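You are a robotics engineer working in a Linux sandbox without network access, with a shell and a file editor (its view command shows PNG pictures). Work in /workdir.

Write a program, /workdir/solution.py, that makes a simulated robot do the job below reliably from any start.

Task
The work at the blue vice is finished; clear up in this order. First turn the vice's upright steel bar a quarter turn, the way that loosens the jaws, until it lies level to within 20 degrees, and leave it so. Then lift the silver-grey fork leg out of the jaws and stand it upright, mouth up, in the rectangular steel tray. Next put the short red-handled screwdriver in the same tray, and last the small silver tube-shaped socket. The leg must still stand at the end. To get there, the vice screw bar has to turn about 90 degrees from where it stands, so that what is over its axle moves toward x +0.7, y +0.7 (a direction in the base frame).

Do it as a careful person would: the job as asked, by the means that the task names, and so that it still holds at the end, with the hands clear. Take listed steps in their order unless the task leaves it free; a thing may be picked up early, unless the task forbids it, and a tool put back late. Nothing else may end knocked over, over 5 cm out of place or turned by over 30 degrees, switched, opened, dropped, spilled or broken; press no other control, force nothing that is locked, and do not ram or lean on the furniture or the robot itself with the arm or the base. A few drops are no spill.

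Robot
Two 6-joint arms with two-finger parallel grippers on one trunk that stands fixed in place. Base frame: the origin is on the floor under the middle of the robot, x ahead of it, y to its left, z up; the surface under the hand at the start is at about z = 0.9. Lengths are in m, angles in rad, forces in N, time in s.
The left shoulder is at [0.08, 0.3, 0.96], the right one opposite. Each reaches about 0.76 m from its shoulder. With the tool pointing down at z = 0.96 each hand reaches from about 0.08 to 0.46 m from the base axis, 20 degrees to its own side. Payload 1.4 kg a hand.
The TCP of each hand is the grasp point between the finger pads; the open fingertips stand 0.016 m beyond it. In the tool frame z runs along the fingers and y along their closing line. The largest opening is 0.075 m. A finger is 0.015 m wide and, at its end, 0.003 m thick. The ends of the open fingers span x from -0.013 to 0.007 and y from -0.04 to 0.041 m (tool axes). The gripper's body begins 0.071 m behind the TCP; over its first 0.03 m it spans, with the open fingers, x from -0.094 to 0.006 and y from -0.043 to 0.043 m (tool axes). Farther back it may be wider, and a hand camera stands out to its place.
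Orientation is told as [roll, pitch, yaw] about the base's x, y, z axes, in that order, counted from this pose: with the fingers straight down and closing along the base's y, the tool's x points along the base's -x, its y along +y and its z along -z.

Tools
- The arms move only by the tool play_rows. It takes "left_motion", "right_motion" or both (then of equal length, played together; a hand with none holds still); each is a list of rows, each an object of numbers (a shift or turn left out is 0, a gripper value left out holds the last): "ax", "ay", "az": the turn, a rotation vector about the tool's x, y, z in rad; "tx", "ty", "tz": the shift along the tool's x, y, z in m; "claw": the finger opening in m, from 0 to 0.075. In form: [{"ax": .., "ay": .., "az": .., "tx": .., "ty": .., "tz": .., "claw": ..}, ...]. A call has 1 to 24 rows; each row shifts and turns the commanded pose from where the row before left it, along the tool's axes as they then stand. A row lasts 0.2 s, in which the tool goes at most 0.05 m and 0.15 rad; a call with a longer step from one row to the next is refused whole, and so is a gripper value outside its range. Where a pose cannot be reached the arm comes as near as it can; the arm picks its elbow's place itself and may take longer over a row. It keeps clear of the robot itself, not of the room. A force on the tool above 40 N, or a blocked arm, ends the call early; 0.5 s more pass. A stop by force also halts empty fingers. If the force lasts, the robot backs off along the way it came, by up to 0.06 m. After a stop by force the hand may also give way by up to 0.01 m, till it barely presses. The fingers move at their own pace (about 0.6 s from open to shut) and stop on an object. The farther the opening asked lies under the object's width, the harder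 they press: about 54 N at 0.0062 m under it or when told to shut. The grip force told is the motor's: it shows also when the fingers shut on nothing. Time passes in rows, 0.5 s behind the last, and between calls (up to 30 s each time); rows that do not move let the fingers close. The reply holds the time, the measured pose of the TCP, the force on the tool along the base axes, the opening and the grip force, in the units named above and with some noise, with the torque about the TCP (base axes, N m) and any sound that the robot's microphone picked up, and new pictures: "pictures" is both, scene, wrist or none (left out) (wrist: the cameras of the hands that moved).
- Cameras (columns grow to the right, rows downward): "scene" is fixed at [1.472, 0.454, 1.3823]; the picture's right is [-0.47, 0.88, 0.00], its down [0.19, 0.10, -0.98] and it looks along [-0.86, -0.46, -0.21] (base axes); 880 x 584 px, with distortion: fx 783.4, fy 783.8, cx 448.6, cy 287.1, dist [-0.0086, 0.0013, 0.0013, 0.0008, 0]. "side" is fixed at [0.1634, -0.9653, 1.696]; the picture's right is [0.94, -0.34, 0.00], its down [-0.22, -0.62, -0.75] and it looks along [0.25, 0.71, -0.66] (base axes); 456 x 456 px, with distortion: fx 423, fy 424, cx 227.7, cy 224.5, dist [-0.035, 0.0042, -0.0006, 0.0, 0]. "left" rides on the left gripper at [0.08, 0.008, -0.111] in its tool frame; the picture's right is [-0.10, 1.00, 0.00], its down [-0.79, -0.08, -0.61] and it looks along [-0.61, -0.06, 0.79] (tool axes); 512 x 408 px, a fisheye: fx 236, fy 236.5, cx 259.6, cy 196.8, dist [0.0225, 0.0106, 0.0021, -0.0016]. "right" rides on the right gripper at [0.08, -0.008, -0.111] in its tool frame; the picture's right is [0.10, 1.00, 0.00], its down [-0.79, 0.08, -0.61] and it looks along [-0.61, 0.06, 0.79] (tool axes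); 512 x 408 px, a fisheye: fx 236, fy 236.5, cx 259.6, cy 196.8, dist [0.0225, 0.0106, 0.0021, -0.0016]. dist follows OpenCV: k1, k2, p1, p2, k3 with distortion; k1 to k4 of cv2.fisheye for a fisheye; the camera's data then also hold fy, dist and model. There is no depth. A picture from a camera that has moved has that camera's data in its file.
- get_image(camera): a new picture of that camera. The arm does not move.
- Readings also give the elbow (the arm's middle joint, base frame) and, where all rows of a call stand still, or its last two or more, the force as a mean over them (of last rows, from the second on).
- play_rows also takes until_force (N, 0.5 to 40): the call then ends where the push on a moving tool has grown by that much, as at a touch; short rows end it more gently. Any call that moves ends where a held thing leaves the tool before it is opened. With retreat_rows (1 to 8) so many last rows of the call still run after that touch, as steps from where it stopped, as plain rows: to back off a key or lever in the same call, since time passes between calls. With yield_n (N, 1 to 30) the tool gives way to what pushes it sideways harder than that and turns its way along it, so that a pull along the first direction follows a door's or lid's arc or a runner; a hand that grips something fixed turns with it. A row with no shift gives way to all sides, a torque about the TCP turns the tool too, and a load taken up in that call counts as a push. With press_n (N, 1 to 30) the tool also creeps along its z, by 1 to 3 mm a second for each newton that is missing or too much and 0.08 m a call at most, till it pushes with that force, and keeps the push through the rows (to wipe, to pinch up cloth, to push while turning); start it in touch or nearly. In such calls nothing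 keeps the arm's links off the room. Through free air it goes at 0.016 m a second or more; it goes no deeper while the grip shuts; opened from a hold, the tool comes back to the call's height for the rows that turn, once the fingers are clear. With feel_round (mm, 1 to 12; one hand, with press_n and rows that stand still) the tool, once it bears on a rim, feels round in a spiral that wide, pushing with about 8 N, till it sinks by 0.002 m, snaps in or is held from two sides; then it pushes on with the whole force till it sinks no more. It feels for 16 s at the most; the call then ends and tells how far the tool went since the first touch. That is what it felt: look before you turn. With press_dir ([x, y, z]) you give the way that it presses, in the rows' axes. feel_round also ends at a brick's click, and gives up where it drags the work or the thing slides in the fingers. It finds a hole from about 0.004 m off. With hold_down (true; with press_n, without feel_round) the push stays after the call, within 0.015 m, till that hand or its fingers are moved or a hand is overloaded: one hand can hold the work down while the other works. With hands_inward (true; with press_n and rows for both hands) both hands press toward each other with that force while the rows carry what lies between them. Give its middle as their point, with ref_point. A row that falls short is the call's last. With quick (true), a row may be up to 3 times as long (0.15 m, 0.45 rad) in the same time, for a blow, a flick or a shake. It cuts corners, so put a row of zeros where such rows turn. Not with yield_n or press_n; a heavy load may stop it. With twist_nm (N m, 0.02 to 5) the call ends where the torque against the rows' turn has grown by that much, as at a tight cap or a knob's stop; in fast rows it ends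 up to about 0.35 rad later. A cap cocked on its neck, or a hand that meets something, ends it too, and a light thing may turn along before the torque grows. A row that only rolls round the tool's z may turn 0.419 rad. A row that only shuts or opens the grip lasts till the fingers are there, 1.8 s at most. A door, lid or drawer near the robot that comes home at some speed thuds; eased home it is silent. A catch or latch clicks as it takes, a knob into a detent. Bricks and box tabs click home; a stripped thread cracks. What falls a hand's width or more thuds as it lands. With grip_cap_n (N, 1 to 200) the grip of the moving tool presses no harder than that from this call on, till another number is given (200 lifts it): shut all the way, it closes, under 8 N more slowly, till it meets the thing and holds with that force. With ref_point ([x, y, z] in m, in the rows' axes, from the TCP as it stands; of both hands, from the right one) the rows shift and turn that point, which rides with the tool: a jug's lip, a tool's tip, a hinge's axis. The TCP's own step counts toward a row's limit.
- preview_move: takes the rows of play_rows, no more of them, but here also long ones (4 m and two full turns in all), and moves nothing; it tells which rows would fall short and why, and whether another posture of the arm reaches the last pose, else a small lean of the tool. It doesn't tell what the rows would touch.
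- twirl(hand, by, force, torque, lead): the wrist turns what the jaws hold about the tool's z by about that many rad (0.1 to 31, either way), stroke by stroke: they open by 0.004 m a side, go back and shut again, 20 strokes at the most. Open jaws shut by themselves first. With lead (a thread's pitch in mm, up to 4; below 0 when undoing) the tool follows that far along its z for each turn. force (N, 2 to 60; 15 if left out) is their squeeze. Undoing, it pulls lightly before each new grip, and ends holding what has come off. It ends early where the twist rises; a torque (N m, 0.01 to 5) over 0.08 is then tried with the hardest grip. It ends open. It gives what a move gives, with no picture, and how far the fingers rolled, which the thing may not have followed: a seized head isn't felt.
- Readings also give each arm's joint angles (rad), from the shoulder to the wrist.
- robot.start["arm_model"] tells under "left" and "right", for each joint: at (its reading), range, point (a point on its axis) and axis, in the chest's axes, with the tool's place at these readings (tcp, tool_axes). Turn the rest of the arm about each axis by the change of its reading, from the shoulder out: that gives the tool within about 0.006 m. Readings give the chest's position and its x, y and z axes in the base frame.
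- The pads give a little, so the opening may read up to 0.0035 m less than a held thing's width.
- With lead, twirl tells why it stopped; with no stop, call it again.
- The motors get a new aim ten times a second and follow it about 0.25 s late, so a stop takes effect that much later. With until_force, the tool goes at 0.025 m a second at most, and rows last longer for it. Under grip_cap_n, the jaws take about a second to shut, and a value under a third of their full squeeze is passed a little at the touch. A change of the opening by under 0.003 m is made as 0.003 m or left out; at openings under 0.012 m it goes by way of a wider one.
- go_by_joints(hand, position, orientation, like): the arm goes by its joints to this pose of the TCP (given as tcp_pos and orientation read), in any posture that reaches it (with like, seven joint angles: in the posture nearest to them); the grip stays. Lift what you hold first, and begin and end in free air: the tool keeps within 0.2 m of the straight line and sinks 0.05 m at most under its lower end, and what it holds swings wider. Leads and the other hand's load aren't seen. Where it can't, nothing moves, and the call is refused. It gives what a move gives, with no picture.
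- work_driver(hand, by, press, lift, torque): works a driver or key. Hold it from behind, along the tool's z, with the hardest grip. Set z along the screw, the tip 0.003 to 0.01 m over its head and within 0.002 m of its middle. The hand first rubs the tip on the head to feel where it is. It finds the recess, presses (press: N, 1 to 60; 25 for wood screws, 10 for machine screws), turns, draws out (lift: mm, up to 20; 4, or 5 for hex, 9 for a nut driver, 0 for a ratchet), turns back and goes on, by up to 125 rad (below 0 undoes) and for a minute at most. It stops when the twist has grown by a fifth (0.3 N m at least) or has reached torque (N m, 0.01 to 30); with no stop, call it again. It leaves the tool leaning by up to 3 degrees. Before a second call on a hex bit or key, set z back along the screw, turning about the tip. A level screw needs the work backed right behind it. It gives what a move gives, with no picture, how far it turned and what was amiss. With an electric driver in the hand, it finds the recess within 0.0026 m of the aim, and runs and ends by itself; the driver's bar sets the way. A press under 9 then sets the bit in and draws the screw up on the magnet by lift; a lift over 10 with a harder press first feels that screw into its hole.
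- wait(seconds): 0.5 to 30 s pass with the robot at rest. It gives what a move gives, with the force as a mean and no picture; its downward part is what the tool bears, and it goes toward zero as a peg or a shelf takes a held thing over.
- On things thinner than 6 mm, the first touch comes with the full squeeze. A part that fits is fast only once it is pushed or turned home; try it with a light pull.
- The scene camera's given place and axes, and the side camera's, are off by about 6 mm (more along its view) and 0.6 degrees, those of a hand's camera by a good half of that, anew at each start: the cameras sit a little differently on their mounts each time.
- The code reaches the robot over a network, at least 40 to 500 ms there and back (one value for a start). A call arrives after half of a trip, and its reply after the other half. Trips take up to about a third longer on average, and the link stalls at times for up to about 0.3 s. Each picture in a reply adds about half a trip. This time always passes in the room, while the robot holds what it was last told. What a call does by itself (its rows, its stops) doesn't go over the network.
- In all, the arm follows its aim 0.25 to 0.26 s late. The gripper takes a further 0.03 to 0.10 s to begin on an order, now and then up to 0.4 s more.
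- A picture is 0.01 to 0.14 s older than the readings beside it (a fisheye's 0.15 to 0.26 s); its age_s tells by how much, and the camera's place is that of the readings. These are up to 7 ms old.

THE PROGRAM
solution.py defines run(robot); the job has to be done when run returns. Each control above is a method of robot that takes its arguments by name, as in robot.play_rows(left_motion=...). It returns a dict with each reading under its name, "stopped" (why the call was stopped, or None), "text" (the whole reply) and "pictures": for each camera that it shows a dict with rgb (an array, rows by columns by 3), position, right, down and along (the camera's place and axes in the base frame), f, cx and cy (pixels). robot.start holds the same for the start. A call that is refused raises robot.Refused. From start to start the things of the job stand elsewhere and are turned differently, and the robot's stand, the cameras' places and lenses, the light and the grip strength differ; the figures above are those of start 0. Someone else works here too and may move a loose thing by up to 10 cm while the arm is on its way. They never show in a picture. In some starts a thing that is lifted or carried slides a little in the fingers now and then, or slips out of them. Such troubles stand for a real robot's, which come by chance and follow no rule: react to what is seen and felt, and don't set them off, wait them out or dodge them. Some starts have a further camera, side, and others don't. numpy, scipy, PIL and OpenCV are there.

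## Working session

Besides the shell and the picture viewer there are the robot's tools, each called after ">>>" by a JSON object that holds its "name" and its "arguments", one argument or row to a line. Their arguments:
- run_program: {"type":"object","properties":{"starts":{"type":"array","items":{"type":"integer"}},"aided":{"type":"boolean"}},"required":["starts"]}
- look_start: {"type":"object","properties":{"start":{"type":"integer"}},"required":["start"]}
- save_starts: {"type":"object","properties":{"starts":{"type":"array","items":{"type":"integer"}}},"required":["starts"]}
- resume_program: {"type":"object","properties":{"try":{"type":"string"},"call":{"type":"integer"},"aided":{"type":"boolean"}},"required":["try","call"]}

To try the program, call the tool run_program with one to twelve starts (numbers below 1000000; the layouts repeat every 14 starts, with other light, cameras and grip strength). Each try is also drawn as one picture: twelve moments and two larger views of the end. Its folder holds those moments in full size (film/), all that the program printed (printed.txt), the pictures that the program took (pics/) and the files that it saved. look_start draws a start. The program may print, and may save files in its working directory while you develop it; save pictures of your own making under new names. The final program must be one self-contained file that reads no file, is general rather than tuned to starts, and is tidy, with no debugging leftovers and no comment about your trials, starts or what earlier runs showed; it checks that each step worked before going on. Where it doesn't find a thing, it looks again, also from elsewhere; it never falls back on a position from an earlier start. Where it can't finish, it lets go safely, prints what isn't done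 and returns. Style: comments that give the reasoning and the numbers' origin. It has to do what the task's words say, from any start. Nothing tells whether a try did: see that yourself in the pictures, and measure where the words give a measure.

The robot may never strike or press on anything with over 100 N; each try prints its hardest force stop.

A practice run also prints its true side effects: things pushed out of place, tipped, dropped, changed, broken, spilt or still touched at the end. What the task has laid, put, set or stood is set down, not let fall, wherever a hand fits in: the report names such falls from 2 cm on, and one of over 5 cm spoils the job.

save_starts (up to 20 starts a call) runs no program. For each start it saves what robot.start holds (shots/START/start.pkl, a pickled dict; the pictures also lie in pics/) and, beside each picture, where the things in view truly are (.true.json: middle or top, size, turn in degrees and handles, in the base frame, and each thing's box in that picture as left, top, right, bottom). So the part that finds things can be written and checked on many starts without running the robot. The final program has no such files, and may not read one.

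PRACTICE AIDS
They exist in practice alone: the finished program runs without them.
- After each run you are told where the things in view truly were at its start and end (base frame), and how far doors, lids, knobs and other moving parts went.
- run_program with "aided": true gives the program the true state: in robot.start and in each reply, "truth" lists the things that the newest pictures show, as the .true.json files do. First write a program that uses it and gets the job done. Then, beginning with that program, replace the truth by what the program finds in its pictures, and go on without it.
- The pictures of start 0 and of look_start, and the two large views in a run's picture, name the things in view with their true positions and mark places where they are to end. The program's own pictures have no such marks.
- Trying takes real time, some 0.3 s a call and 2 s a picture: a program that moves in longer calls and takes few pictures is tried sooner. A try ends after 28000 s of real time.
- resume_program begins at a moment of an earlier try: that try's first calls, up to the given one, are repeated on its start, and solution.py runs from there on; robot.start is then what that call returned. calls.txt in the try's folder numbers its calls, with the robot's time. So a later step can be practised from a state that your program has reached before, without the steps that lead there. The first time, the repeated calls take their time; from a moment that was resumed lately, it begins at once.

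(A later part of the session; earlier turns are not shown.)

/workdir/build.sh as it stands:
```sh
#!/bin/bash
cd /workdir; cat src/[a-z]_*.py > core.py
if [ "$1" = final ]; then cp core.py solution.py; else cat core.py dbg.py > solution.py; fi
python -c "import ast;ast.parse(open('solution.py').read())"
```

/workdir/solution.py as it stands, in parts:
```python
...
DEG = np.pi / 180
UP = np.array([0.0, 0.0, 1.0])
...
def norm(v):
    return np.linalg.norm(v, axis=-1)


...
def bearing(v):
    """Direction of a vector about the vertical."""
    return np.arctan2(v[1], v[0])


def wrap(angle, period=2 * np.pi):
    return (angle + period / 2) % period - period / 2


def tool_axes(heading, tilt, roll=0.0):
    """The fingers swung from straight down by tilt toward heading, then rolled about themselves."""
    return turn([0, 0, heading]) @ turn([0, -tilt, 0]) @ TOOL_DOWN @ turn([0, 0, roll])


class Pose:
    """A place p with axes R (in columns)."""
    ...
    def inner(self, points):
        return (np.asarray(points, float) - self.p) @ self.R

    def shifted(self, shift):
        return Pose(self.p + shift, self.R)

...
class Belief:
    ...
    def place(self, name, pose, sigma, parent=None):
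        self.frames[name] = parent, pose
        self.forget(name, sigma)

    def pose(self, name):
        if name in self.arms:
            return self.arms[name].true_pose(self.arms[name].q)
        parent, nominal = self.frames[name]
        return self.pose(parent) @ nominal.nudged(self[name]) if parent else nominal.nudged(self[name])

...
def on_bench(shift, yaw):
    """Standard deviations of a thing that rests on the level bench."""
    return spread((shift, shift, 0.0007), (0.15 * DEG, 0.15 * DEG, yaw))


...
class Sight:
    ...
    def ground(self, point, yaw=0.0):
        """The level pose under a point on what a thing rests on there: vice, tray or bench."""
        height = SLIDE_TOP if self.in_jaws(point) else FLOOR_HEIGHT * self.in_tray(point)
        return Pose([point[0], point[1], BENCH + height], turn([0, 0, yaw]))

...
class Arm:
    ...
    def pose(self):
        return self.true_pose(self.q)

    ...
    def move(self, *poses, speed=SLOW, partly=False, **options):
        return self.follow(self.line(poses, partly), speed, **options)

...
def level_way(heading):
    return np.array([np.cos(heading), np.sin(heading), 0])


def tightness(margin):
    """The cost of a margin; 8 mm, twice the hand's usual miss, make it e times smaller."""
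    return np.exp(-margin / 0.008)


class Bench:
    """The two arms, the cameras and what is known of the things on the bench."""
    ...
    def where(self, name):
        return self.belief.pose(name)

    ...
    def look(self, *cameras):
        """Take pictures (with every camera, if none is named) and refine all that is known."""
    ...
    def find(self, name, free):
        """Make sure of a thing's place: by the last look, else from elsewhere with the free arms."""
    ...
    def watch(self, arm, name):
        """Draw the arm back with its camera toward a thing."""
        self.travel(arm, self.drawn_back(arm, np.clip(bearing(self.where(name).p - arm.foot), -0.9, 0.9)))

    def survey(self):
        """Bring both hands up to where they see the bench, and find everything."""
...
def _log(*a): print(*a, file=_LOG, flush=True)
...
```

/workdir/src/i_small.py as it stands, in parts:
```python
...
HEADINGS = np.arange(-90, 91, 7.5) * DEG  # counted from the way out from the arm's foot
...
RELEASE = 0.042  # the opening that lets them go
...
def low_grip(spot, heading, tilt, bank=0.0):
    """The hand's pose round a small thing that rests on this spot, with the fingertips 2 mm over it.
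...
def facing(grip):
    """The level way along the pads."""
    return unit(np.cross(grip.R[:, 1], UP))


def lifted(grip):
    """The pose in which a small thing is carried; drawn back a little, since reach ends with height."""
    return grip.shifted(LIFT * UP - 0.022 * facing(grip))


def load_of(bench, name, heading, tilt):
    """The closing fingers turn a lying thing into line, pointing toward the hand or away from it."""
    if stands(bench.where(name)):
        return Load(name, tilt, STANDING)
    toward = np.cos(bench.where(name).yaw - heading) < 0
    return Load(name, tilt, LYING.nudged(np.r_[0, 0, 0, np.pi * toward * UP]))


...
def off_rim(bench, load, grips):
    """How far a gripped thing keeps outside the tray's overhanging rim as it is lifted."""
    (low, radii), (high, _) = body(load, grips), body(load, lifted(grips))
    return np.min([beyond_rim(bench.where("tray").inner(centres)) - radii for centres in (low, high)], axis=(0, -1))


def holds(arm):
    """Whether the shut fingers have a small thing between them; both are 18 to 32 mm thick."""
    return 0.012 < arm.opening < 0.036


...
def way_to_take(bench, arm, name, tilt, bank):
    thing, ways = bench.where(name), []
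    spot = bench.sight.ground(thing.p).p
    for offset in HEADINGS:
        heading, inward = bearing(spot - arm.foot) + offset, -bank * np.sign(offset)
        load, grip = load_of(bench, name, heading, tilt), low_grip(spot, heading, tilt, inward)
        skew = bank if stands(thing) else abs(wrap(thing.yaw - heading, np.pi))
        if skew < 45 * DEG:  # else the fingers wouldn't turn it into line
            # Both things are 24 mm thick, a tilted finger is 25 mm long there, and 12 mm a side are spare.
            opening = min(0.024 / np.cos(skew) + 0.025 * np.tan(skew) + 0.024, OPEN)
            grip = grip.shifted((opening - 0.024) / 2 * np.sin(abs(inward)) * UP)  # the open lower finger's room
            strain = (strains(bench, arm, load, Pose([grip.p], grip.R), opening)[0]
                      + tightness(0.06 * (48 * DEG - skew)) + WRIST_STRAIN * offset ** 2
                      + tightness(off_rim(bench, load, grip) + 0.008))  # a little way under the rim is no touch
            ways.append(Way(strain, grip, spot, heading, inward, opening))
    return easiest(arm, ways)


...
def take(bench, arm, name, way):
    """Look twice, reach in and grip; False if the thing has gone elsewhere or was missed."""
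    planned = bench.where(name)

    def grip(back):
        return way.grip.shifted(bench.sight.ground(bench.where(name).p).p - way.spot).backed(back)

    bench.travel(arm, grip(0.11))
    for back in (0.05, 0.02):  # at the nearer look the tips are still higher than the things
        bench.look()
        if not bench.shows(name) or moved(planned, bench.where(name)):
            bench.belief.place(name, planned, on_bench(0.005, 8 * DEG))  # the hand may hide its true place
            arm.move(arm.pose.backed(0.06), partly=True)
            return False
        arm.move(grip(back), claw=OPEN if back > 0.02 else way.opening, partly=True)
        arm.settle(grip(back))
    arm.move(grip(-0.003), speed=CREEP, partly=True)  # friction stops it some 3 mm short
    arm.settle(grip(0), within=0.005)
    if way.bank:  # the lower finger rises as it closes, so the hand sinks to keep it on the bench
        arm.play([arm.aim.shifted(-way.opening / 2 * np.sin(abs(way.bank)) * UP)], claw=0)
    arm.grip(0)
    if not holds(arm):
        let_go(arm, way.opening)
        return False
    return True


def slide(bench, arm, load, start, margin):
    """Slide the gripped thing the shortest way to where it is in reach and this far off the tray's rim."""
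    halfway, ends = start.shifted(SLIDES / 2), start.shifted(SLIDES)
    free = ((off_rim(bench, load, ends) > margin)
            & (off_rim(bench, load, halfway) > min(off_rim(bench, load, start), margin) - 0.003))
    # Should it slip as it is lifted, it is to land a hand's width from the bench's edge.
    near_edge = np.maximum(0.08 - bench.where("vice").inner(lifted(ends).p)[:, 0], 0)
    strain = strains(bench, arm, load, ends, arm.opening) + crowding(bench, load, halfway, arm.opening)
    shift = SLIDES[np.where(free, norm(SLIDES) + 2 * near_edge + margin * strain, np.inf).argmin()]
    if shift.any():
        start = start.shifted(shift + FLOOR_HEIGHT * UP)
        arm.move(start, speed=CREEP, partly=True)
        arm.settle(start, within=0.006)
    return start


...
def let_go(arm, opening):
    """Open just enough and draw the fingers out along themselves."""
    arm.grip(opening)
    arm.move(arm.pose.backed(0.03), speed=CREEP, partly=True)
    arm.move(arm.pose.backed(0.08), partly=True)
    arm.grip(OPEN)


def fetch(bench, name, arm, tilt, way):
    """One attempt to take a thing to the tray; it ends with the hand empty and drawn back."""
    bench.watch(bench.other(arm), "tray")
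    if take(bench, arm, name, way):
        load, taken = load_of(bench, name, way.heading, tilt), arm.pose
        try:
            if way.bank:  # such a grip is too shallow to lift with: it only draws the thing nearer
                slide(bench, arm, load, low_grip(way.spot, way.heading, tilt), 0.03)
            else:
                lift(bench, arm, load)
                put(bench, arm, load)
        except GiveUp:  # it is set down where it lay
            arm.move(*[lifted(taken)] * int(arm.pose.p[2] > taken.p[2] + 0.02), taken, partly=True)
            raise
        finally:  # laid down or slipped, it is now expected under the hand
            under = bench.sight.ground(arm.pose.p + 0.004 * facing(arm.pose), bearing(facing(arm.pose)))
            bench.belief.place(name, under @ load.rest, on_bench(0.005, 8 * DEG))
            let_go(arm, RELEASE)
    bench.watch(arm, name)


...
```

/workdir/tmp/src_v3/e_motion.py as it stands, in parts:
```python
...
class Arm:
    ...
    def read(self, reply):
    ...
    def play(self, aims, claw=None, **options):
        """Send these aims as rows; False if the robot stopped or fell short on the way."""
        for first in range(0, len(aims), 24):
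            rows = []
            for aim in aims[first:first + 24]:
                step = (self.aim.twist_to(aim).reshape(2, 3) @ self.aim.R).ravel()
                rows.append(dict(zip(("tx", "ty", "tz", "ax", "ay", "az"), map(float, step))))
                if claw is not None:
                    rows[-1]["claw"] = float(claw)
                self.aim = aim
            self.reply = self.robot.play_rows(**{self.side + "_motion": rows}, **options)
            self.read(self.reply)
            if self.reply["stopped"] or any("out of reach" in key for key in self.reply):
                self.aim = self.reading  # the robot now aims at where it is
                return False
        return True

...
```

```bash
cd /workdir && for k in 12 3 7 8; do echo == $k; awk '/PLAN/{p=1} p' runs/019_start$k/dbg.txt | grep -v "look\|rest<\|EST\|travel<\|discover" | cut -c1-170 | sed 's/ el[0-9.]*//'; done
```

```text
== 12
   PLAN screwdriver d0.072 head -37 off -38 bank 30 skew -36 open 72
 15 r take<fetch n8 true (630,-290,964) lag (3,0,-1) [-0.1 -0.5  0.4] w74.9  
 20 r take<fetch n5 true (654,-297,949) lag (3,0,-3) [ 0.1 -0.1  0.2] w72.2  
 21 r settle<take n3 true (656,-297,947) lag (3,0,-3) [ 0.4 -0.1  0.4] w72.2  
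 22 r take<fetch n8 true (673,-300,936) lag (2,-1,-2) [0.1 0.1 0.2] w72.2  
 23 r take<fetch n1 true (683,-300,935) lag (-8,-1,-19) [0.  3.  0.2] w0.0  
 24 r grip<take n1 true (683,-300,935) lag (-8,-1,-19) [0.  3.  0.1] w0.0  
 25 r grip<let_go n1 true (684,-294,935) lag (-9,-7,-19) [-0.3  3.5 -0.7] w71.8  
 26 r let_go<take n10 true (660,-291,943) lag (-2,3,7) [-0.  -0.6 -0.1] w72.2  
 27 r let_go<take n9 true (597,-276,982) lag (-4,1,2) [ 0.1  0.3 -0.4] w72.2  
 28 r grip<let_go n1 true (597,-277,982) lag (-4,2,2) [ 0.1  0.2 -0.3] w74.9  
      TRUTH screwdriver (674, -275, 911, 140.0, 22)
   PLAN socket d0.088 head 20 off 30 bank -30 skew -6 open 66
 40 r take<fetch n8 true (602,-396,961) lag (4,0,-0) [-0.2 -0.5  0.3] w74.9  
 41 r settle<take n3 true (605,-396,964) lag (4,2,-3) [-0.2 -0.1  0.3] w74.9  
 46 r take<fetch n5 true (628,-397,945) lag (4,1,-1) [-0.1 -0.1 -0. ] w65.9  
 47 r take<fetch n9 true (648,-397,935) lag (2,1,-3) [ 0.   0.3 -0.1] w65.9  
 48 r take<fetch n1 true (658,-397,937) lag (-7,0,-22) [ 0.5  3.4 -0.3] w21.5  
 49 r grip<take n1 true (658,-397,937) lag (-7,0,-22) [ 0.5  3.4 -0.3] w21.5  
      TRUTH socket (655, -408, 919, 123.0, 29)
 52 r slide<sl n24 true (643,-370,937) lag (-15,9,-18) [2.  4.9 0.8] w21.5  
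 53 r slide<sl n19 true (626,-341,937) lag (-15,7,-14) [2.  4.5 0.4] w21.5  
 54 r settle<slide n3 true (621,-337,936) lag (-21,9,-24) [2.2 6.5 0.3] w21.5  
 55 r settle<slide n3 true (620,-336,935) lag (-27,11,-33) [2.7 8.8 0.3] w21.5  
 56 r settle<slide n3 true (618,-336,934) lag (-33,13,-42) [ 3.  10.9  0.4] w21.5  
 57 r grip<let_go n1 true (603,-332,917) lag (-17,9,-24) [2.1 5.9 0.3] w41.7  
 58 r let_go<fetch n10 true (582,-339,931) lag (-0,-2,5) [-0.2 -0.7  0.2] w41.7  
 59 r let_go<fetch n9 true (531,-361,981) lag (-4,0,4) [ 0.4 -0.1  0.5] w41.7  
 60 r grip<let_go n1 true (531,-360,981) lag (-4,-1,4) [ 0.4 -0.1  0.3] w74.5  
      TRUTH socket (608, -337, 916, 114.0, 0)
END cpu 36 vice (539,272,900) y-0 t0.2; leg (538,273,1124) y-0 t0.1; tray (708,-37,916) y-174 t0.2; scre (680,-273,911) y139 t0.1; sock (615,-335,916) up; bar -0
== 3
   PLAN screwdriver d0.072 head -38 off -30 bank 30 skew -30 open 66
 15 r take<fetch n8 true (634,-372,963) lag (2,-2,-2) [-0.2 -0.  -0.5] w74.9  
 20 r take<fetch n5 true (657,-377,947) lag (3,-3,-2) [-0.4 -0.1 -0.5] w65.9  
 21 r settle<take n3 true (662,-380,948) lag (2,-3,-4) [-0.1  0.3 -0.4] w65.9  
 22 r take<fetch n9 true (677,-383,937) lag (2,-2,-5) [0.1 0.5 0. ] w65.9  
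 23 r take<fetch n1 true (682,-384,929) lag (-3,-1,-14) [ 0.1  1.3 -0.1] w20.3  
 24 r grip<take n1 true (682,-383,928) lag (-3,-1,-14) [ 0.1  1.4 -0.1] w20.3  
      TRUTH screwdriver (707, -394, 914, -55.0, 33)
 27 r slide<sl n24 true (658,-383,933) lag (-13,1,-15) [-0.7  4.3  0.1] w20.3  
 28 r slide<sl n16 true (636,-381,933) lag (-14,1,-13) [-0.8  4.5  0.2] w20.3  
 29 r settle<slide n3 true (629,-381,932) lag (-18,2,-20) [-0.3  5.6  0.3] w20.3  
 30 r settle<slide n3 true (626,-381,931) lag (-21,2,-26) [-0.1  6.9  0.5] w20.3  
 31 r settle<slide n3 true (622,-380,930) lag (-20,2,-32) [0.  7.1 0.6] w20.3  
 32 r grip<let_go n1 true (609,-380,921) lag (-8,2,-21) [-0.1  3.2  0.5] w42.1  
 33 r let_go<fetch n10 true (594,-368,935) lag (-2,2,7) [-0.2 -0.7 -0.5] w42.1  
 34 r let_go<fetch n9 true (552,-333,985) lag (-4,1,4) [-0.  -0.  -0.2] w42.1  
 35 r grip<let_go n1 true (549,-332,983) lag (-1,1,6) [-0.2 -0.8 -0.1] w74.9  
      TRUTH screwdriver (644, -400, 911, -41.0, 68)
   PLAN socket d0.088 head -24 off -30 bank 30 skew 37 open 66
 47 r take<fetch n8 true (616,-243,962) lag (4,1,-1) [ 0.2 -0.2 -0.2] w74.9  
 48 r settle<take n3 true (621,-242,963) lag (3,1,-2) [ 0.2  0.  -0.4] w74.9  
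 53 r take<fetch n5 true (641,-243,947) lag (4,-0,-2) [-0.1 -0.3 -0.2] w65.9  
 54 r settle<take n3 true (645,-243,946) lag (3,-1,-2) [-0.  -0.3 -0.2] w65.9  
 55 r take<fetch n8 true (663,-243,937) lag (2,-2,-5) [-0.1  0.4 -0. ] w65.9  
 56 r take<fetch n1 true (671,-242,938) lag (-6,-2,-23) [-0.3  3.3  0.1] w22.2  
 57 r grip<take n1 true (671,-242,938) lag (-6,-2,-23) [-0.3  3.3  0.1] w22.2  
      TRUTH socket (676, -230, 919, 28.0, 20)
 60 r slide<sl n24 true (651,-254,939) lag (-14,-4,-20) [-2.   4.9 -0.1] w22.2  
 61 r slide<sl n18 true (628,-262,938) lag (-15,-5,-18) [-1.8  5.1 -0. ] w22.2  
 62 r settle<slide n3 true (624,-265,937) lag (-21,-6,-27) [-2.2  6.9  0.3] w22.2  
 63 r settle<slide n3 true (621,-266,937) lag (-27,-7,-38) [-2.5  9.2  0.4] w22.2  
 64 r settle<slide n3 true (620,-267,936) lag (-32,-7,-47) [-2.7 11.   0.5] w22.2  
 65 r grip<let_go n1 true (604,-270,916) lag (-17,-4,-27) [-1.5  5.5  0.3] w42.1  
 66 r let_go<fetch n10 true (585,-261,931) lag (-2,1,6) [ 0.  -0.8 -0.3] w42.1  
 67 r let_go<fetch n9 true (535,-236,981) lag (-3,1,4) [-0.1 -0.3 -0.1] w42.1  
 68 r grip<let_go n1 true (533,-236,982) lag (-2,1,4) [-0.1 -0.3 -0.2] w74.9  
      TRUTH socket (619, -267, 916, 27.0, 0)
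END cpu 27 vice (532,219,900) y-0 t0.1; leg (532,220,1124) y-0 t0.0; tray (684,-35,916) y-8 t0.1; scre (645,-402,912) y-41 t0.1; sock (620,-268,916) up; bar 0
== 7
   PLAN screwdriver d0.088 head -24 off -30 bank 30 skew -17 open 57
 15 r take<fetch n8 true (608,-240,958) lag (5,-1,0) [ 0.1 -0.8 -0. ] w75.0  
 16 r settle<take n3 true (613,-239,961) lag (3,-1,-2) [ 0.1 -0.1 -0. ] w75.0  
 21 r take<fetch n5 true (635,-240,944) lag (2,-1,-2) [-0.  -0.   0.1] w56.1  
 22 r take<fetch n9 true (654,-240,933) lag (3,-1,-4) [-0.   0.1  0.2] w56.1  
 23 r take<fetch n1 true (661,-240,935) lag (-5,-2,-19) [-0.3  2.3  0.1] w0.0  
 24 r grip<take n1 true (661,-239,934) lag (-5,-2,-19) [-0.4  2.4 -0. ] w0.0  
 25 r grip<let_go n1 true (659,-240,931) lag (-3,-2,-16) [-0.4  1.8 -0.1] w56.5  
 26 r let_go<take n10 true (635,-240,940) lag (-1,1,6) [ 0.1 -0.5 -0.1] w56.5  
 27 r let_go<take n9 true (570,-239,980) lag (-3,1,3) [ 0.1  0.2 -0.2] w56.5  
 28 r grip<let_go n1 true (570,-239,981) lag (-3,0,3) [ 0.1  0.1 -0.2] w75.0  
      TRUTH screwdriver (651, -239, 911, -167.0, 22)
   PLAN socket d0.200 head 17 off 30 bank -30 skew 9 open 66
 40 r take<fetch n8 true (473,-396,959) lag (4,0,3) [-0.2 -0.7  0.2] w75.0  
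 41 r settle<take n3 true (478,-395,963) lag (2,0,1) [-0.3 -0.3  0.2] w75.0  
      TRUTH socket (558, -459, 916, 168.0, 0)
 46 r take<fetch n7 true (433,-391,996) lag (-4,0,-2) [0.1 0.7 0.1] w75.0  
END cpu 48 vice (480,267,900) y0 t0.0; leg (479,268,1124) y0 t0.0; tray (623,40,916) y73 t0.3; scre (650,-241,912) y-168 t0.0; sock (558,-461,916) up; bar 0
== 8
   PLAN screwdriver d0.064 head 34 off 30 bank -30 skew -30 open 66
 15 r take<fetch n8 true (640,-265,963) lag (3,3,-2) [-0.1 -0.3  0.5] w75.0  
 16 r settle<take n3 true (642,-265,961) lag (3,3,-1) [-0.1 -0.5  0.6] w75.0  
 21 r take<fetch n5 true (665,-262,946) lag (2,3,-2) [-0.1  0.1  0.2] w66.0  
 22 r settle<take n3 true (666,-259,947) lag (3,3,-3) [-0.1  0.2  0.4] w66.0  
 23 r take<fetch n9 true (685,-257,937) lag (1,2,-5) [0.  0.7 0.2] w66.0  
 24 r take<fetch n1 true (689,-253,928) lag (-2,-1,-12) [-0.2  1.4 -0.1] w0.0  
 25 r grip<take n1 true (688,-253,928) lag (-2,-1,-12) [-0.2  1.4 -0.1] w0.0  
 26 r grip<let_go n1 true (693,-260,933) lag (-6,5,-17) [0.5 2.9 0.8] w65.9  
 27 r let_go<take n10 true (670,-263,941) lag (-2,-1,7) [-0.1 -0.6 -0.1] w66.0  
 28 r let_go<take n9 true (606,-273,981) lag (-4,-1,2) [-0.2  0.   0.4] w66.0  
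 29 r grip<let_go n1 true (606,-273,981) lag (-4,-1,3) [-0.1 -0.   0.4] w75.0  
      TRUTH screwdriver (718, -266, 911, 19.0, 22)
   PLAN socket d0.072 head 20 off 30 bank -30 skew -73 open 66
 41 r take<fetch n8 true (625,-405,960) lag (5,-1,1) [-0.2 -0.4  0.7] w75.0  
 42 r settle<take n3 true (630,-408,963) lag (3,-1,-1) [-0.2 -0.2  0.4] w75.0  
 47 r take<fetch n5 true (653,-407,947) lag (2,-1,-2) [-0.1 -0.1 -0.1] w66.0  
 48 r take<fetch n9 true (673,-410,935) lag (1,1,-3) [ 0.   0.2 -0.2] w66.0  
 49 r take<fetch n1 true (682,-412,937) lag (-8,2,-22) [ 0.5  3.3 -0.1] w22.5  
 50 r grip<take n1 true (682,-412,937) lag (-8,2,-22) [ 0.5  3.3 -0.1] w22.4  
      TRUTH socket (684, -423, 919, -60.0, 18)
 53 r slide<sl n24 true (666,-383,936) lag (-15,10,-18) [2.1 4.7 0.5] w22.4  
 54 r slide<sl n18 true (650,-355,939) lag (-17,9,-16) [2.5 4.9 0.8] w22.4  
 55 r settle<slide n3 true (647,-351,938) lag (-24,12,-25) [2.8 7.  0.4] w22.4  
 56 r settle<slide n3 true (646,-351,937) lag (-33,15,-36) [3.6 9.7 0.5] w22.4  
 57 r settle<slide n3 true (641,-348,935) lag (-37,16,-46) [ 3.4 11.9  0.3] w22.4  
 58 r grip<let_go n1 true (626,-343,920) lag (-22,12,-29) [2.5 7.4 0.2] w42.3 STOP stopped in row 1 (right hand): the force on the tool passed its limit at 40 N (t
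 59 r let_go<fetch n10 true (605,-349,932) lag (-0,-2,8) [-0.3 -1.3  0.3] w42.3  {'stops so far': '1, the hardest at 40 N'}
 60 r let_go<fetch n9 true (547,-370,977) lag (2,-1,9) [-0.7 -1.7  0.3] w42.3  {'stops so far': '1, the hardest at 40 N'}
 61 r grip<let_go n1 true (547,-369,977) lag (3,-2,9) [-0.5 -1.9  0.1] w75.0  {'stops so far': '1, the hardest at 40 N'}
      TRUTH socket (637, -345, 916, -67.0, 0)
END cpu 32 vice (533,220,900) y-0 t0.1; leg (533,220,1123) y-0 t0.1; tray (685,16,915) y94 t0.3; scre (720,-266,912) y18 t0.0; sock (639,-344,916) up; bar -1
```

```bash
cd /workdir && python - <<'E'
def sub(f,a,b,n=1):
    s=open(f).read(); assert s.count(a)==n,(f,a,s.count(a)); open(f,'w').write(s.replace(a,b))
f='src/e_motion.py'
sub(f,'''        """Send these aims as rows; False if the robot stopped or fell short on the way."""
        for first in range(0, len(aims), 24):
            rows = []
            for aim in aims[first:first + 24]:
''','''        """Send these aims as rows, with one opening or one each; False if the robot stopped or fell short."""
        steps = list(zip(aims, np.broadcast_to(claw, len(aims))))
        for first in range(0, len(aims), 24):
            rows = []
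            for aim, opening in steps[first:first + 24]:
''')
sub(f,'''                if claw is not None:
                    rows[-1]["claw"] = float(claw)
''','''                if opening is not None:
                    rows[-1]["claw"] = float(opening)
''')
f='src/i_small.py'
sub(f,'''    if way.bank:  # the lower finger rises as it closes, so the hand sinks to keep it on the bench
        arm.play([arm.aim.shifted(-way.opening / 2 * np.sin(abs(way.bank)) * UP)], claw=0)
''','''    if way.bank:  # the lower finger rises as it closes; the hand sinks in step, 6 mm ahead for friction's sake
        closed = np.r_[0, np.arange(0, way.opening - 0.016, 0.004)]
        arm.play([arm.aim.shifted(-(0.006 + by / 2 * np.sin(abs(way.bank))) * UP) for by in closed],
                 claw=way.opening - closed)
''')
sub(f,'low_grip(way.spot, way.heading, tilt), 0.03)','Pose(taken.p, tool_axes(way.heading, tilt)), 0.03)')
E
./build.sh && cat exp_bank.py >> solution.py
```

```text
(no output)
```

>>> {"name": "run_program", "arguments": {
  "starts": [12,7,8,1],
  "aided": true
}}

```text
start 12: the program ran to its end; ended at 138 s after 64 calls; force stops 0; side effects: none; picture: runs/020_start12/film.png
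truly, at the start (base frame, m): vice screw bar middle [0.439, 0.27, 0.946], turned to 2250.0 degrees (shut 0.0, open 200.0); fork leg middle [0.531, 0.27, 1.124], turned 0.0 degrees; small steel tray top [0.701, -0.038, 0.904], turned 6.0 degrees; red screwdriver middle [0.667, -0.275, 0.912], turned 107.0 degrees; small steel tray middle [0.701, -0.038, 0.916], turned 6.0 degrees; 16 mm socket middle [0.649, -0.403, 0.916], turned 110.0 degrees; vice jaw middle [0.514, 0.27, 0.97], slid to 0.0375 (shut 0.0, open 0.08); new oil seal middle [0.22, 0.63, 0.755], turned 0.0 degrees; oil bottle cap middle [0.51, 0.68, 0.935], turned -20.0 degrees; fork oil bottle middle [0.51, 0.68, 0.845], turned -20.0 degrees
truly, at the end (base frame, m): vice screw bar middle [0.439, 0.27, 0.946], turned to 2250.0 degrees (shut 0.0, open 200.0); fork leg middle [0.531, 0.27, 1.124], turned 0.0 degrees; small steel tray top [0.701, -0.038, 0.904], turned 6.0 degrees; red screwdriver middle [0.677, -0.272, 0.911], turned 137.0 degrees; small steel tray middle [0.701, -0.038, 0.916], turned 6.0 degrees; 16 mm socket middle [0.592, -0.329, 0.916], turned 103.0 degrees; vice jaw middle [0.514, 0.27, 0.97], slid to 0.0375 (shut 0.0, open 0.08)
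truly, parts that move: vice screw bar turns from 0 (shut) to 200 (open) degrees: 2250 at the start, 2250 to 2250 on the way, 2250 at the end; vice jaw slides from 0 (shut) to 80 (open) mm: 37.5 at the start, 37.5 to 37.5 on the way, 37.5 at the end; spare battery release key turns from 0 (shut) to 12 (open) degrees: -0 at the start, -0 to -0 on the way, -0 at the end; left workbench drawer slides from 0 (shut) to 415 (open) mm: 0 at the start, 0 to 0 on the way, 0 at the end; right workbench drawer slides from 0 (shut) to 415 (open) mm: 0 at the start, 0 to 0 on the way, 0 at the end

start 7: the program ran to its end; ended at 173 s after 92 calls; force stops 0; side effects: socket on the floor; picture: runs/020_start7/film.png
truly, at the start (base frame, m): vice screw bar middle [0.389, 0.27, 0.946], turned to 2250.0 degrees (shut 0.0, open 200.0); fork leg middle [0.481, 0.27, 1.124], turned 0.0 degrees; small steel tray top [0.624, 0.043, 0.904], turned 73.0 degrees; red screwdriver middle [0.642, -0.218, 0.912], turned 140.0 degrees; small steel tray middle [0.624, 0.043, 0.916], turned 73.0 degrees; 16 mm socket middle [0.525, -0.402, 0.916], turned 172.0 degrees; vice jaw middle [0.464, 0.27, 0.97], slid to 0.0375 (shut 0.0, open 0.08); oil bottle cap middle [0.46, 0.68, 0.935], turned -20.0 degrees; fork oil bottle middle [0.46, 0.68, 0.845], turned -20.0 degrees; new oil seal middle [0.17, 0.63, 0.755], turned 0.0 degrees; open grease tub middle [0.58, 0.68, 0.768], turned 0.0 degrees; new oil seal middle [0.12, 0.63, 0.755], turned 0.0 degrees; dust seal middle [0.175, 0.69, 0.756], turned 0.0 degrees; dust seal middle [0.12, 0.69, 0.756], turned 0.0 degrees; fork cap bolt middle [0.17, 0.745, 0.761], turned 0.0 degrees; left workbench drawer middle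 [0.695, -0.021, 0.778], slid to 0.0 (shut 0.0, open 0.415)
truly, at the end (base frame, m): vice screw bar middle [0.389, 0.27, 0.946], turned to 2250.0 degrees (shut 0.0, open 200.0); fork leg middle [0.481, 0.27, 1.124], turned 0.0 degrees; small steel tray top [0.624, 0.043, 0.904], turned 73.0 degrees; red screwdriver middle [0.738, -0.236, 0.911], turned 142.0 degrees; small steel tray middle [0.624, 0.043, 0.916], turned 73.0 degrees; 16 mm socket middle [-0.262, 0.428, 0.012], turned -110.0 degrees; vice jaw middle [0.464, 0.27, 0.97], slid to 0.0375 (shut 0.0, open 0.08)
truly, parts that move: vice screw bar turns from 0 (shut) to 200 (open) degrees: 2250 at the start, 2250 to 2250 on the way, 2250 at the end; vice jaw slides from 0 (shut) to 80 (open) mm: 37.5 at the start, 37.5 to 37.5 on the way, 37.5 at the end; left workbench drawer slides from 0 (shut) to 415 (open) mm: 0 at the start, 0 to 0 on the way, 0 at the end; spare battery release key turns from 0 (shut) to 12 (open) degrees: -0 at the start, -0 to -0 on the way, -0 at the end; right workbench drawer slides from 0 (shut) to 415 (open) mm: 0 at the start, 0 to 0 on the way, 0 at the end
Traceback (most recent call last):
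  File "solution.py", line 1710, in run
    try: _run(_Robot(robot))
         ~~~~^^^^^^^^^^^^^^^
  File "solution.py", line 1737, in _run
    bench.look(); bench.find(name, bench.arms)
                  ~~~~~~~~~~^^^^^^^^^^^^^^^^^^
  File "solution.py", line 1056, in find
    raise GiveUp(f"the {name} can't be found")
<run_path>.GiveUp: the socket can't be found

start 8: the program ran to its end; ended at 134 s after 69 calls; force stops 0; side effects: none; picture: runs/020_start8/film.png
truly, at the start (base frame, m): vice screw bar middle [0.439, 0.22, 0.946], turned to 2250.0 degrees (shut 0.0, open 200.0); fork leg middle [0.531, 0.22, 1.124], turned 0.0 degrees; small steel tray top [0.683, 0.017, 0.904], turned -86.0 degrees; red screwdriver middle [0.716, -0.257, 0.912], turned 5.0 degrees; small steel tray middle [0.683, 0.017, 0.916], turned -86.0 degrees; 16 mm socket middle [0.677, -0.415, 0.916], turned -61.0 degrees; vice jaw middle [0.514, 0.22, 0.97], slid to 0.0375 (shut 0.0, open 0.08); new oil seal middle [0.22, 0.58, 0.755], turned 0.0 degrees; new oil seal middle [0.17, 0.58, 0.755], turned 0.0 degrees; dust seal middle [0.225, 0.64, 0.756], turned 0.0 degrees; dust seal middle [0.17, 0.64, 0.756], turned 0.0 degrees; oil bottle cap middle [0.51, 0.63, 0.935], turned -20.0 degrees; fork oil bottle middle [0.51, 0.63, 0.845], turned -20.0 degrees; fork cap bolt middle [0.22, 0.695, 0.761], turned 0.0 degrees; left workbench drawer middle [0.745, -0.071, 0.778], slid to 0.0 (shut 0.0, open 0.415); fork cap bolt middle [0.17, 0.695, 0.761], turned 0.0 degrees
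truly, at the end (base frame, m): vice screw bar middle [0.439, 0.22, 0.946], turned to 2250.0 degrees (shut 0.0, open 200.0); fork leg middle [0.531, 0.22, 1.124], turned 0.0 degrees; small steel tray top [0.683, 0.017, 0.904], turned -86.0 degrees; red screwdriver middle [0.653, -0.25, 0.911], turned 23.0 degrees; small steel tray middle [0.683, 0.017, 0.916], turned -86.0 degrees; 16 mm socket middle [0.615, -0.377, 0.916], turned -54.0 degrees; vice jaw middle [0.514, 0.22, 0.97], slid to 0.0375 (shut 0.0, open 0.08)
truly, parts that move: vice screw bar turns from 0 (shut) to 200 (open) degrees: 2250 at the start, 2250 to 2250 on the way, 2250 at the end; vice jaw slides from 0 (shut) to 80 (open) mm: 37.5 at the start, 37.5 to 37.5 on the way, 37.5 at the end; left workbench drawer slides from 0 (shut) to 415 (open) mm: 0 at the start, 0 to 0 on the way, 0 at the end; spare battery release key turns from 0 (shut) to 12 (open) degrees: -0 at the start, -0 to -0 on the way, -0 at the end; right workbench drawer slides from 0 (shut) to 415 (open) mm: 0 at the start, 0 to 0 on the way, 0 at the end

start 1: the program ran to its end; ended at 127 s after 68 calls; force stops 0; side effects: none; picture: runs/020_start1/film.png
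truly, at the start (base frame, m): vice screw bar middle [0.389, 0.27, 0.946], turned to 2250.0 degrees (shut 0.0, open 200.0); fork leg middle [0.481, 0.27, 1.124], turned 0.0 degrees; small steel tray top [0.64, 0.041, 0.904], turned 75.0 degrees; red screwdriver middle [0.674, -0.192, 0.912], turned -13.0 degrees; small steel tray middle [0.64, 0.041, 0.916], turned 75.0 degrees; 16 mm socket middle [0.62, -0.381, 0.916], turned 118.0 degrees; vice jaw middle [0.464, 0.27, 0.97], slid to 0.0375 (shut 0.0, open 0.08); oil bottle cap middle [0.46, 0.68, 0.935], turned -20.0 degrees; fork oil bottle middle [0.46, 0.68, 0.845], turned -20.0 degrees; new oil seal middle [0.17, 0.63, 0.755], turned 0.0 degrees; open grease tub middle [0.58, 0.68, 0.768], turned 0.0 degrees; new oil seal middle [0.12, 0.63, 0.755], turned 0.0 degrees; dust seal middle [0.175, 0.69, 0.756], turned 0.0 degrees; dust seal middle [0.12, 0.69, 0.756], turned 0.0 degrees; fork cap bolt middle [0.17, 0.745, 0.761], turned 0.0 degrees; left workbench drawer middle [0.695, -0.021, 0.778], slid to 0.0 (shut 0.0, open 0.415)
truly, at the end (base frame, m): vice screw bar middle [0.389, 0.27, 0.946], turned to 2250.0 degrees (shut 0.0, open 200.0); fork leg middle [0.481, 0.27, 1.124], turned 0.0 degrees; small steel tray top [0.64, 0.041, 0.904], turned 75.0 degrees; red screwdriver middle [0.615, -0.226, 0.911], turned -15.0 degrees; small steel tray middle [0.64, 0.041, 0.916], turned 75.0 degrees; 16 mm socket middle [0.543, -0.351, 0.916], turned 104.0 degrees; vice jaw middle [0.464, 0.27, 0.97], slid to 0.0375 (shut 0.0, open 0.08)
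truly, parts that move: vice screw bar turns from 0 (shut) to 200 (open) degrees: 2250 at the start, 2250 to 2250 on the way, 2250 at the end; vice jaw slides from 0 (shut) to 80 (open) mm: 37.5 at the start, 37.5 to 37.5 on the way, 37.5 at the end; left workbench drawer slides from 0 (shut) to 415 (open) mm: 0 at the start, 0 to 0 on the way, 0 at the end; spare battery release key turns from 0 (shut) to 12 (open) degrees: -0 at the start, -0 to -0 on the way, -0 at the end; right workbench drawer slides from 0 (shut) to 415 (open) mm: 0 at the start, 0 to 0 on the way, 0 at the end
```

```bash
cd /workdir && for k in 12 7 8 1; do echo == $k; awk '/PLAN/{p=1} p' runs/020_start$k/dbg.txt | grep -v "look\|rest<\|EST\|travel<\|discover\|let_go<\|END\|w7[45]\.\|settle<take" | cut -c1-150 | sed 's/ el[0-9.]*//'; done
```

```text
== 12
   PLAN screwdriver d0.072 head -37 off -38 bank 30 skew -36 open 72
 20 r take<fetch n5 true (652,-299,949) lag (3,0,-2) [ 0.2 -0.1  0.5] w72.2  
 22 r take<fetch n9 true (671,-301,936) lag (3,-2,-2) [-0.1 -0.1  0.1] w72.2  
 23 r take<fetch n15 true (677,-303,929) lag (-4,-0,-15) [ 0.1  1.9 -0. ] w20.3  
 24 r grip<take n1 true (677,-303,929) lag (-3,0,-14) [ 0.1  1.7 -0. ] w0.0 STOP stopped in row 1 (right hand): the held thing left the tool; t
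 25 r grip<let_go n1 true (681,-298,934) lag (-4,-5,-6) [-0.5  1.6 -0.9] w71.4  
      TRUTH screwdriver (677, -272, 911, 137.0, 22)
   PLAN socket d0.088 head 20 off 30 bank -30 skew -14 open 66
 46 r take<fetch n5 true (629,-397,948) lag (1,0,-4) [-0.   0.1 -0.2] w66.7  
 48 r take<fetch n8 true (647,-399,935) lag (2,2,-3) [ 0.  -0.1 -0.2] w66.7  
 49 r take<fetch n14 true (654,-399,929) lag (-5,1,-15) [ 0.3  1.8 -0.3] w21.8  
 50 r grip<take n1 true (654,-399,929) lag (-5,1,-15) [ 0.3  2.  -0.2] w21.5  
      TRUTH socket (648, -409, 919, 104.0, 31)
 53 r slide<sl n24 true (635,-360,929) lag (-9,7,-4) [1.2 2.2 0.6] w21.5  
 54 r slide<sl n17 true (613,-326,928) lag (-4,5,5) [0.9 0.7 0.2] w21.5  
 55 r settle<slide n3 true (609,-323,929) lag (-2,5,9) [0.7 0.  0.3] w21.5  
 56 r grip<let_go n1 true (608,-322,928) lag (-1,5,10) [ 0.7 -0.6  0.3] w41.3  
      TRUTH socket (592, -329, 916, 103.0, 0)
== 7
   PLAN screwdriver d0.088 head -24 off -30 bank 30 skew -17 open 57
      TRUTH screwdriver (738, -236, 911, 142.0, 22)
   PLAN socket d0.200 head 17 off 30 bank -30 skew -20 open 66
 39 r take<fetch n5 true (498,-397,943) lag (4,-0,2) [-0.1 -0.5  0. ] w65.9  
 41 r take<fetch n8 true (518,-400,934) lag (3,1,-2) [-0.   0.  -0.2] w65.9  
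 42 r take<fetch n14 true (525,-401,924) lag (-4,1,-10) [ 0.1  1.1 -0.2] w21.6  
 43 r grip<take n1 true (525,-401,923) lag (-4,1,-10) [ 0.1  1.1 -0.2] w21.2  
      TRUTH socket (522, -402, 919, 172.0, 29)
 46 r slide<sl n24 true (499,-353,922) lag (-5,4,0) [0.5 0.7 0.1] w21.2  
 47 r slide<sl n17 true (475,-316,922) lag (-0,2,5) [ 0.3 -0.7  0.2] w21.2  
 48 r settle<slide n3 true (475,-315,925) lag (0,2,6) [ 0.1 -1.   0.2] w21.2  
 49 r grip<let_go n1 true (475,-315,926) lag (0,2,5) [ 0.1 -0.8  0.1] w42.2  {'heard': 'thud, thud'}
      TRUTH socket (-262, 428, 12, -110.0, 90)
Traceback (most recent call last):
  File "solution.py", line 1710, in run
    try: _run(_Robot(robot))
         ~~~~^^^^^^^^^^^^^^^
  File "solution.py", line 1737, in _run
  File "solution.py", line 1056, in find
    raise GiveUp(f"the {name} can't be found")
<run_path>.GiveUp: the socket can't be found

== 8
   PLAN screwdriver d0.064 head 33 off 30 bank -30 skew -29 open 65
 21 r take<fetch n5 true (667,-266,947) lag (2,1,-2) [-0.1 -0.1 -0. ] w65.0  
 22 r take<fetch n9 true (688,-263,938) lag (0,1,-6) [-0.1  0.8 -0.2] w65.0  
 24 r take<fetch n14 true (690,-261,923) lag (-3,0,-11) [-0.3  1.3 -0.1] w21.1  
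 25 r grip<take n1 true (690,-261,922) lag (-3,0,-12) [-0.1  1.4 -0.1] w20.9  
      TRUTH screwdriver (712, -253, 910, 19.0, 20)
 28 r slide<sl n24 true (662,-258,926) lag (-9,-1,-6) [ 0.5  2.7 -0.2] w20.9  
 29 r slide<sl n17 true (638,-261,929) lag (-8,-1,-2) [ 0.4  2.4 -0.3] w20.8  
 30 r settle<slide n3 true (635,-261,928) lag (-11,-1,-4) [ 0.2  3.1 -0.1] w20.8  
 31 r grip<let_go n1 true (626,-259,923) lag (-2,-2,3) [-0.   0.2 -0.1] w41.9  
      TRUTH screwdriver (653, -250, 911, 23.0, 68)
   PLAN socket d0.064 head 19 off 30 bank -30 skew -62 open 66
 52 r take<fetch n5 true (657,-412,946) lag (1,-0,-2) [-0.   0.3 -0. ] w65.8  
 53 r take<fetch n9 true (677,-413,935) lag (-0,0,-4) [ 0.1  0.7 -0.2] w65.8  
 54 r take<fetch n14 true (684,-414,932) lag (-6,-0,-18) [ 0.3  2.8 -0.2] w22.1  
 55 r grip<take n1 true (684,-413,932) lag (-6,0,-18) [ 0.4  2.7 -0.2] w21.8  
      TRUTH socket (680, -419, 919, -53.0, 28)
 58 r slide<sl n24 true (657,-396,933) lag (-10,4,-6) [1.3 2.8 0.2] w21.8  
 59 r slide<sl n18 true (630,-381,932) lag (-6,2,4) [1.  1.2 0.1] w21.8  
 60 r settle<slide n3 true (624,-379,932) lag (-5,1,7) [0.7 0.6 0.2] w21.8  
 61 r grip<let_go n1 true (623,-379,933) lag (-4,1,7) [0.5 0.5 0. ] w41.9  
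      TRUTH socket (615, -377, 916, -54.0, 0)
== 1
   PLAN screwdriver d0.088 head -19 off -30 bank 30 skew 6 open 51
 21 r take<fetch n5 true (620,-192,943) lag (4,-0,-2) [-0.2  0.2  0.1] w51.0  
 23 r take<fetch n8 true (640,-190,930) lag (3,-0,-2) [-0.1 -0.   0.2] w51.0  
 24 r take<fetch n10 true (644,-191,924) lag (-1,-0,-10) [-0.3  0.8 -0.1] w22.0  
 25 r grip<take n1 true (644,-191,924) lag (-1,-0,-10) [-0.3  0.8 -0.1] w21.5  
      TRUTH screwdriver (676, -186, 911, -13.0, 22)
 28 r slide<sl n24 true (617,-211,927) lag (-9,-1,-5) [-1.3  2.   0.1] w21.5  
 29 r slide<sl n17 true (591,-224,928) lag (-8,-2,0) [-1.2  1.3  0.2] w21.5  
 30 r settle<slide n3 true (585,-225,929) lag (-7,-2,0) [-0.9  1.2  0. ] w21.5  
 31 r grip<let_go n1 true (585,-225,928) lag (-8,-1,-0) [-1.   1.4  0. ] w41.5  
      TRUTH screwdriver (615, -226, 911, -15.0, 68)
   PLAN socket d0.120 head 22 off 30 bank -30 skew -53 open 66
 51 r take<fetch n5 true (594,-378,943) lag (3,0,1) [-0.1 -0.7 -0. ] w66.7  
 52 r take<fetch n9 true (614,-379,934) lag (3,1,-2) [ 0.  -0.3 -0.1] w66.7  
 53 r take<fetch n14 true (620,-380,929) lag (-4,2,-15) [ 0.3  1.6 -0.1] w22.6 STOP stopped in row 13 (right hand): the held thing left the too
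 54 r grip<take n1 true (620,-381,929) lag (0,0,0) [0. 0. 0.] w21.5  
      TRUTH socket (618, -385, 920, 101.0, 34)
 57 r slide<sl n24 true (589,-360,929) lag (-4,1,3) [0.6 0.7 0. ] w21.5  
 58 r slide<sl n17 true (563,-347,928) lag (-3,1,5) [0.7 0.2 0.1] w21.5  
 59 r settle<slide n3 true (558,-346,929) lag (0,1,8) [ 0.5 -0.8  0. ] w21.5  
 60 r grip<let_go n1 true (557,-347,928) lag (0,1,8) [ 0.6 -0.9 -0. ] w41.5  
      TRUTH socket (543, -351, 916, 104.0, 0)
```

```bash
cd /workdir && python - <<'E'
def sub(f,a,b,n=1):
    s=open(f).read(); assert s.count(a)==n,(f,a,s.count(a)); open(f,'w').write(s.replace(a,b))
f='src/i_small.py'
sub(f,'''        closed = np.r_[0, np.arange(0, way.opening - 0.016, 0.004)]''','''        closed = np.r_[0, np.arange(0, way.opening - 0.019, 0.004)]''')
sub(f,'''    arm.grip(0)
    if not holds(arm):''','''    arm.grip(0.019 if way.bank else 0)  # a full squeeze would pop the thing out of a shallow grip
    if not holds(arm):''')
sub(f,'tightness(0.06 * (48 * DEG - skew))','tightness(0.06 * (48 * DEG - bank / 2 - skew))')
sub(f,'''    free = ((off_rim(bench, load, ends) > margin)
            & (off_rim(bench, load, halfway) > min(off_rim(bench, load, start), margin) - 0.003))
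    # Should it slip as it is lifted, it is to land a hand's width from the bench's edge.
    near_edge = np.maximum(0.08 - bench.where("vice").inner(lifted(ends).p)[:, 0], 0)
''','''    inland = bench.where("vice").inner(lifted(ends).p)[:, 0]  # the first slide is the one of length zero
    free = ((off_rim(bench, load, ends) > margin) & (inland >= min(inland[0], 0.03))
            & (off_rim(bench, load, halfway) > min(off_rim(bench, load, start), margin) - 0.003))
    near_edge = np.maximum(0.08 - inland, 0)  # should it slip, it is to land a hand's width from the edge
''')
E
cat > exp_skew.py <<'E'

# experiment: grips with a large skew; the thing is only gripped, shifted a little and let go
def _run(robot):
    bench = Bench(robot); bench.survey(); arm = bench.arms[1]; name = 'screwdriver'; H = HEADINGS
    for bank, skew in ((0, 43), (15, 43), (30, 33), (0, 38), (15, 38), (30, 25), (0, 44), (30, 40)):
        t = bench.where(name); rad = bearing(t.p - arm.foot); ways = []
        for s in (-1, 1):
            off = wrap(t.yaw + s * skew * DEG - rad, np.pi); globals()['HEADINGS'] = [off]
            w = way_to_take(bench, arm, name, 50 * DEG, bank * DEG)
            # the realistic sign: the rod lies farther from radial than the hand
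            if w: ways.append((abs(off) + 2 * (bank > 0 and wrap(t.yaw - w.heading, np.pi) * off < 0), w))
        if not ways: continue
        w = min(ways, key=lambda e: e[0])[1]
        _log('   PLAN', 'head %.0f off %.0f bank %.0f skew %.0f open %.0f' % (w.heading / DEG, (w.heading - rad) / DEG, w.bank / DEG, wrap(t.yaw - w.heading, np.pi) / DEG, w.opening * 1000))
        if take(bench, arm, name, w):
            # turn it on the spot so that it lies 70 degrees off radial again
            goal = Pose(arm.pose.p + .004 * UP - .01 * level_way(rad) * (norm((t.p - arm.foot)[:2]) > .52), tool_axes(rad + np.sign(w.heading - rad) * 60 * DEG, 50 * DEG))
            bench.look('right'); arm.move(goal, partly=True); bench.look('right')
            bench.belief.place(name, bench.sight.ground(arm.pose.p, bearing(facing(arm.pose))) @ load_of(bench, name, w.heading, 0).rest, on_bench(0.005, 8 * DEG))
            let_go(arm, RELEASE)
        bench.watch(arm, name); bench.look(); bench.find(name, bench.arms)
E
./build.sh && cat exp_skew.py >> solution.py
```

```text
(no output)
```

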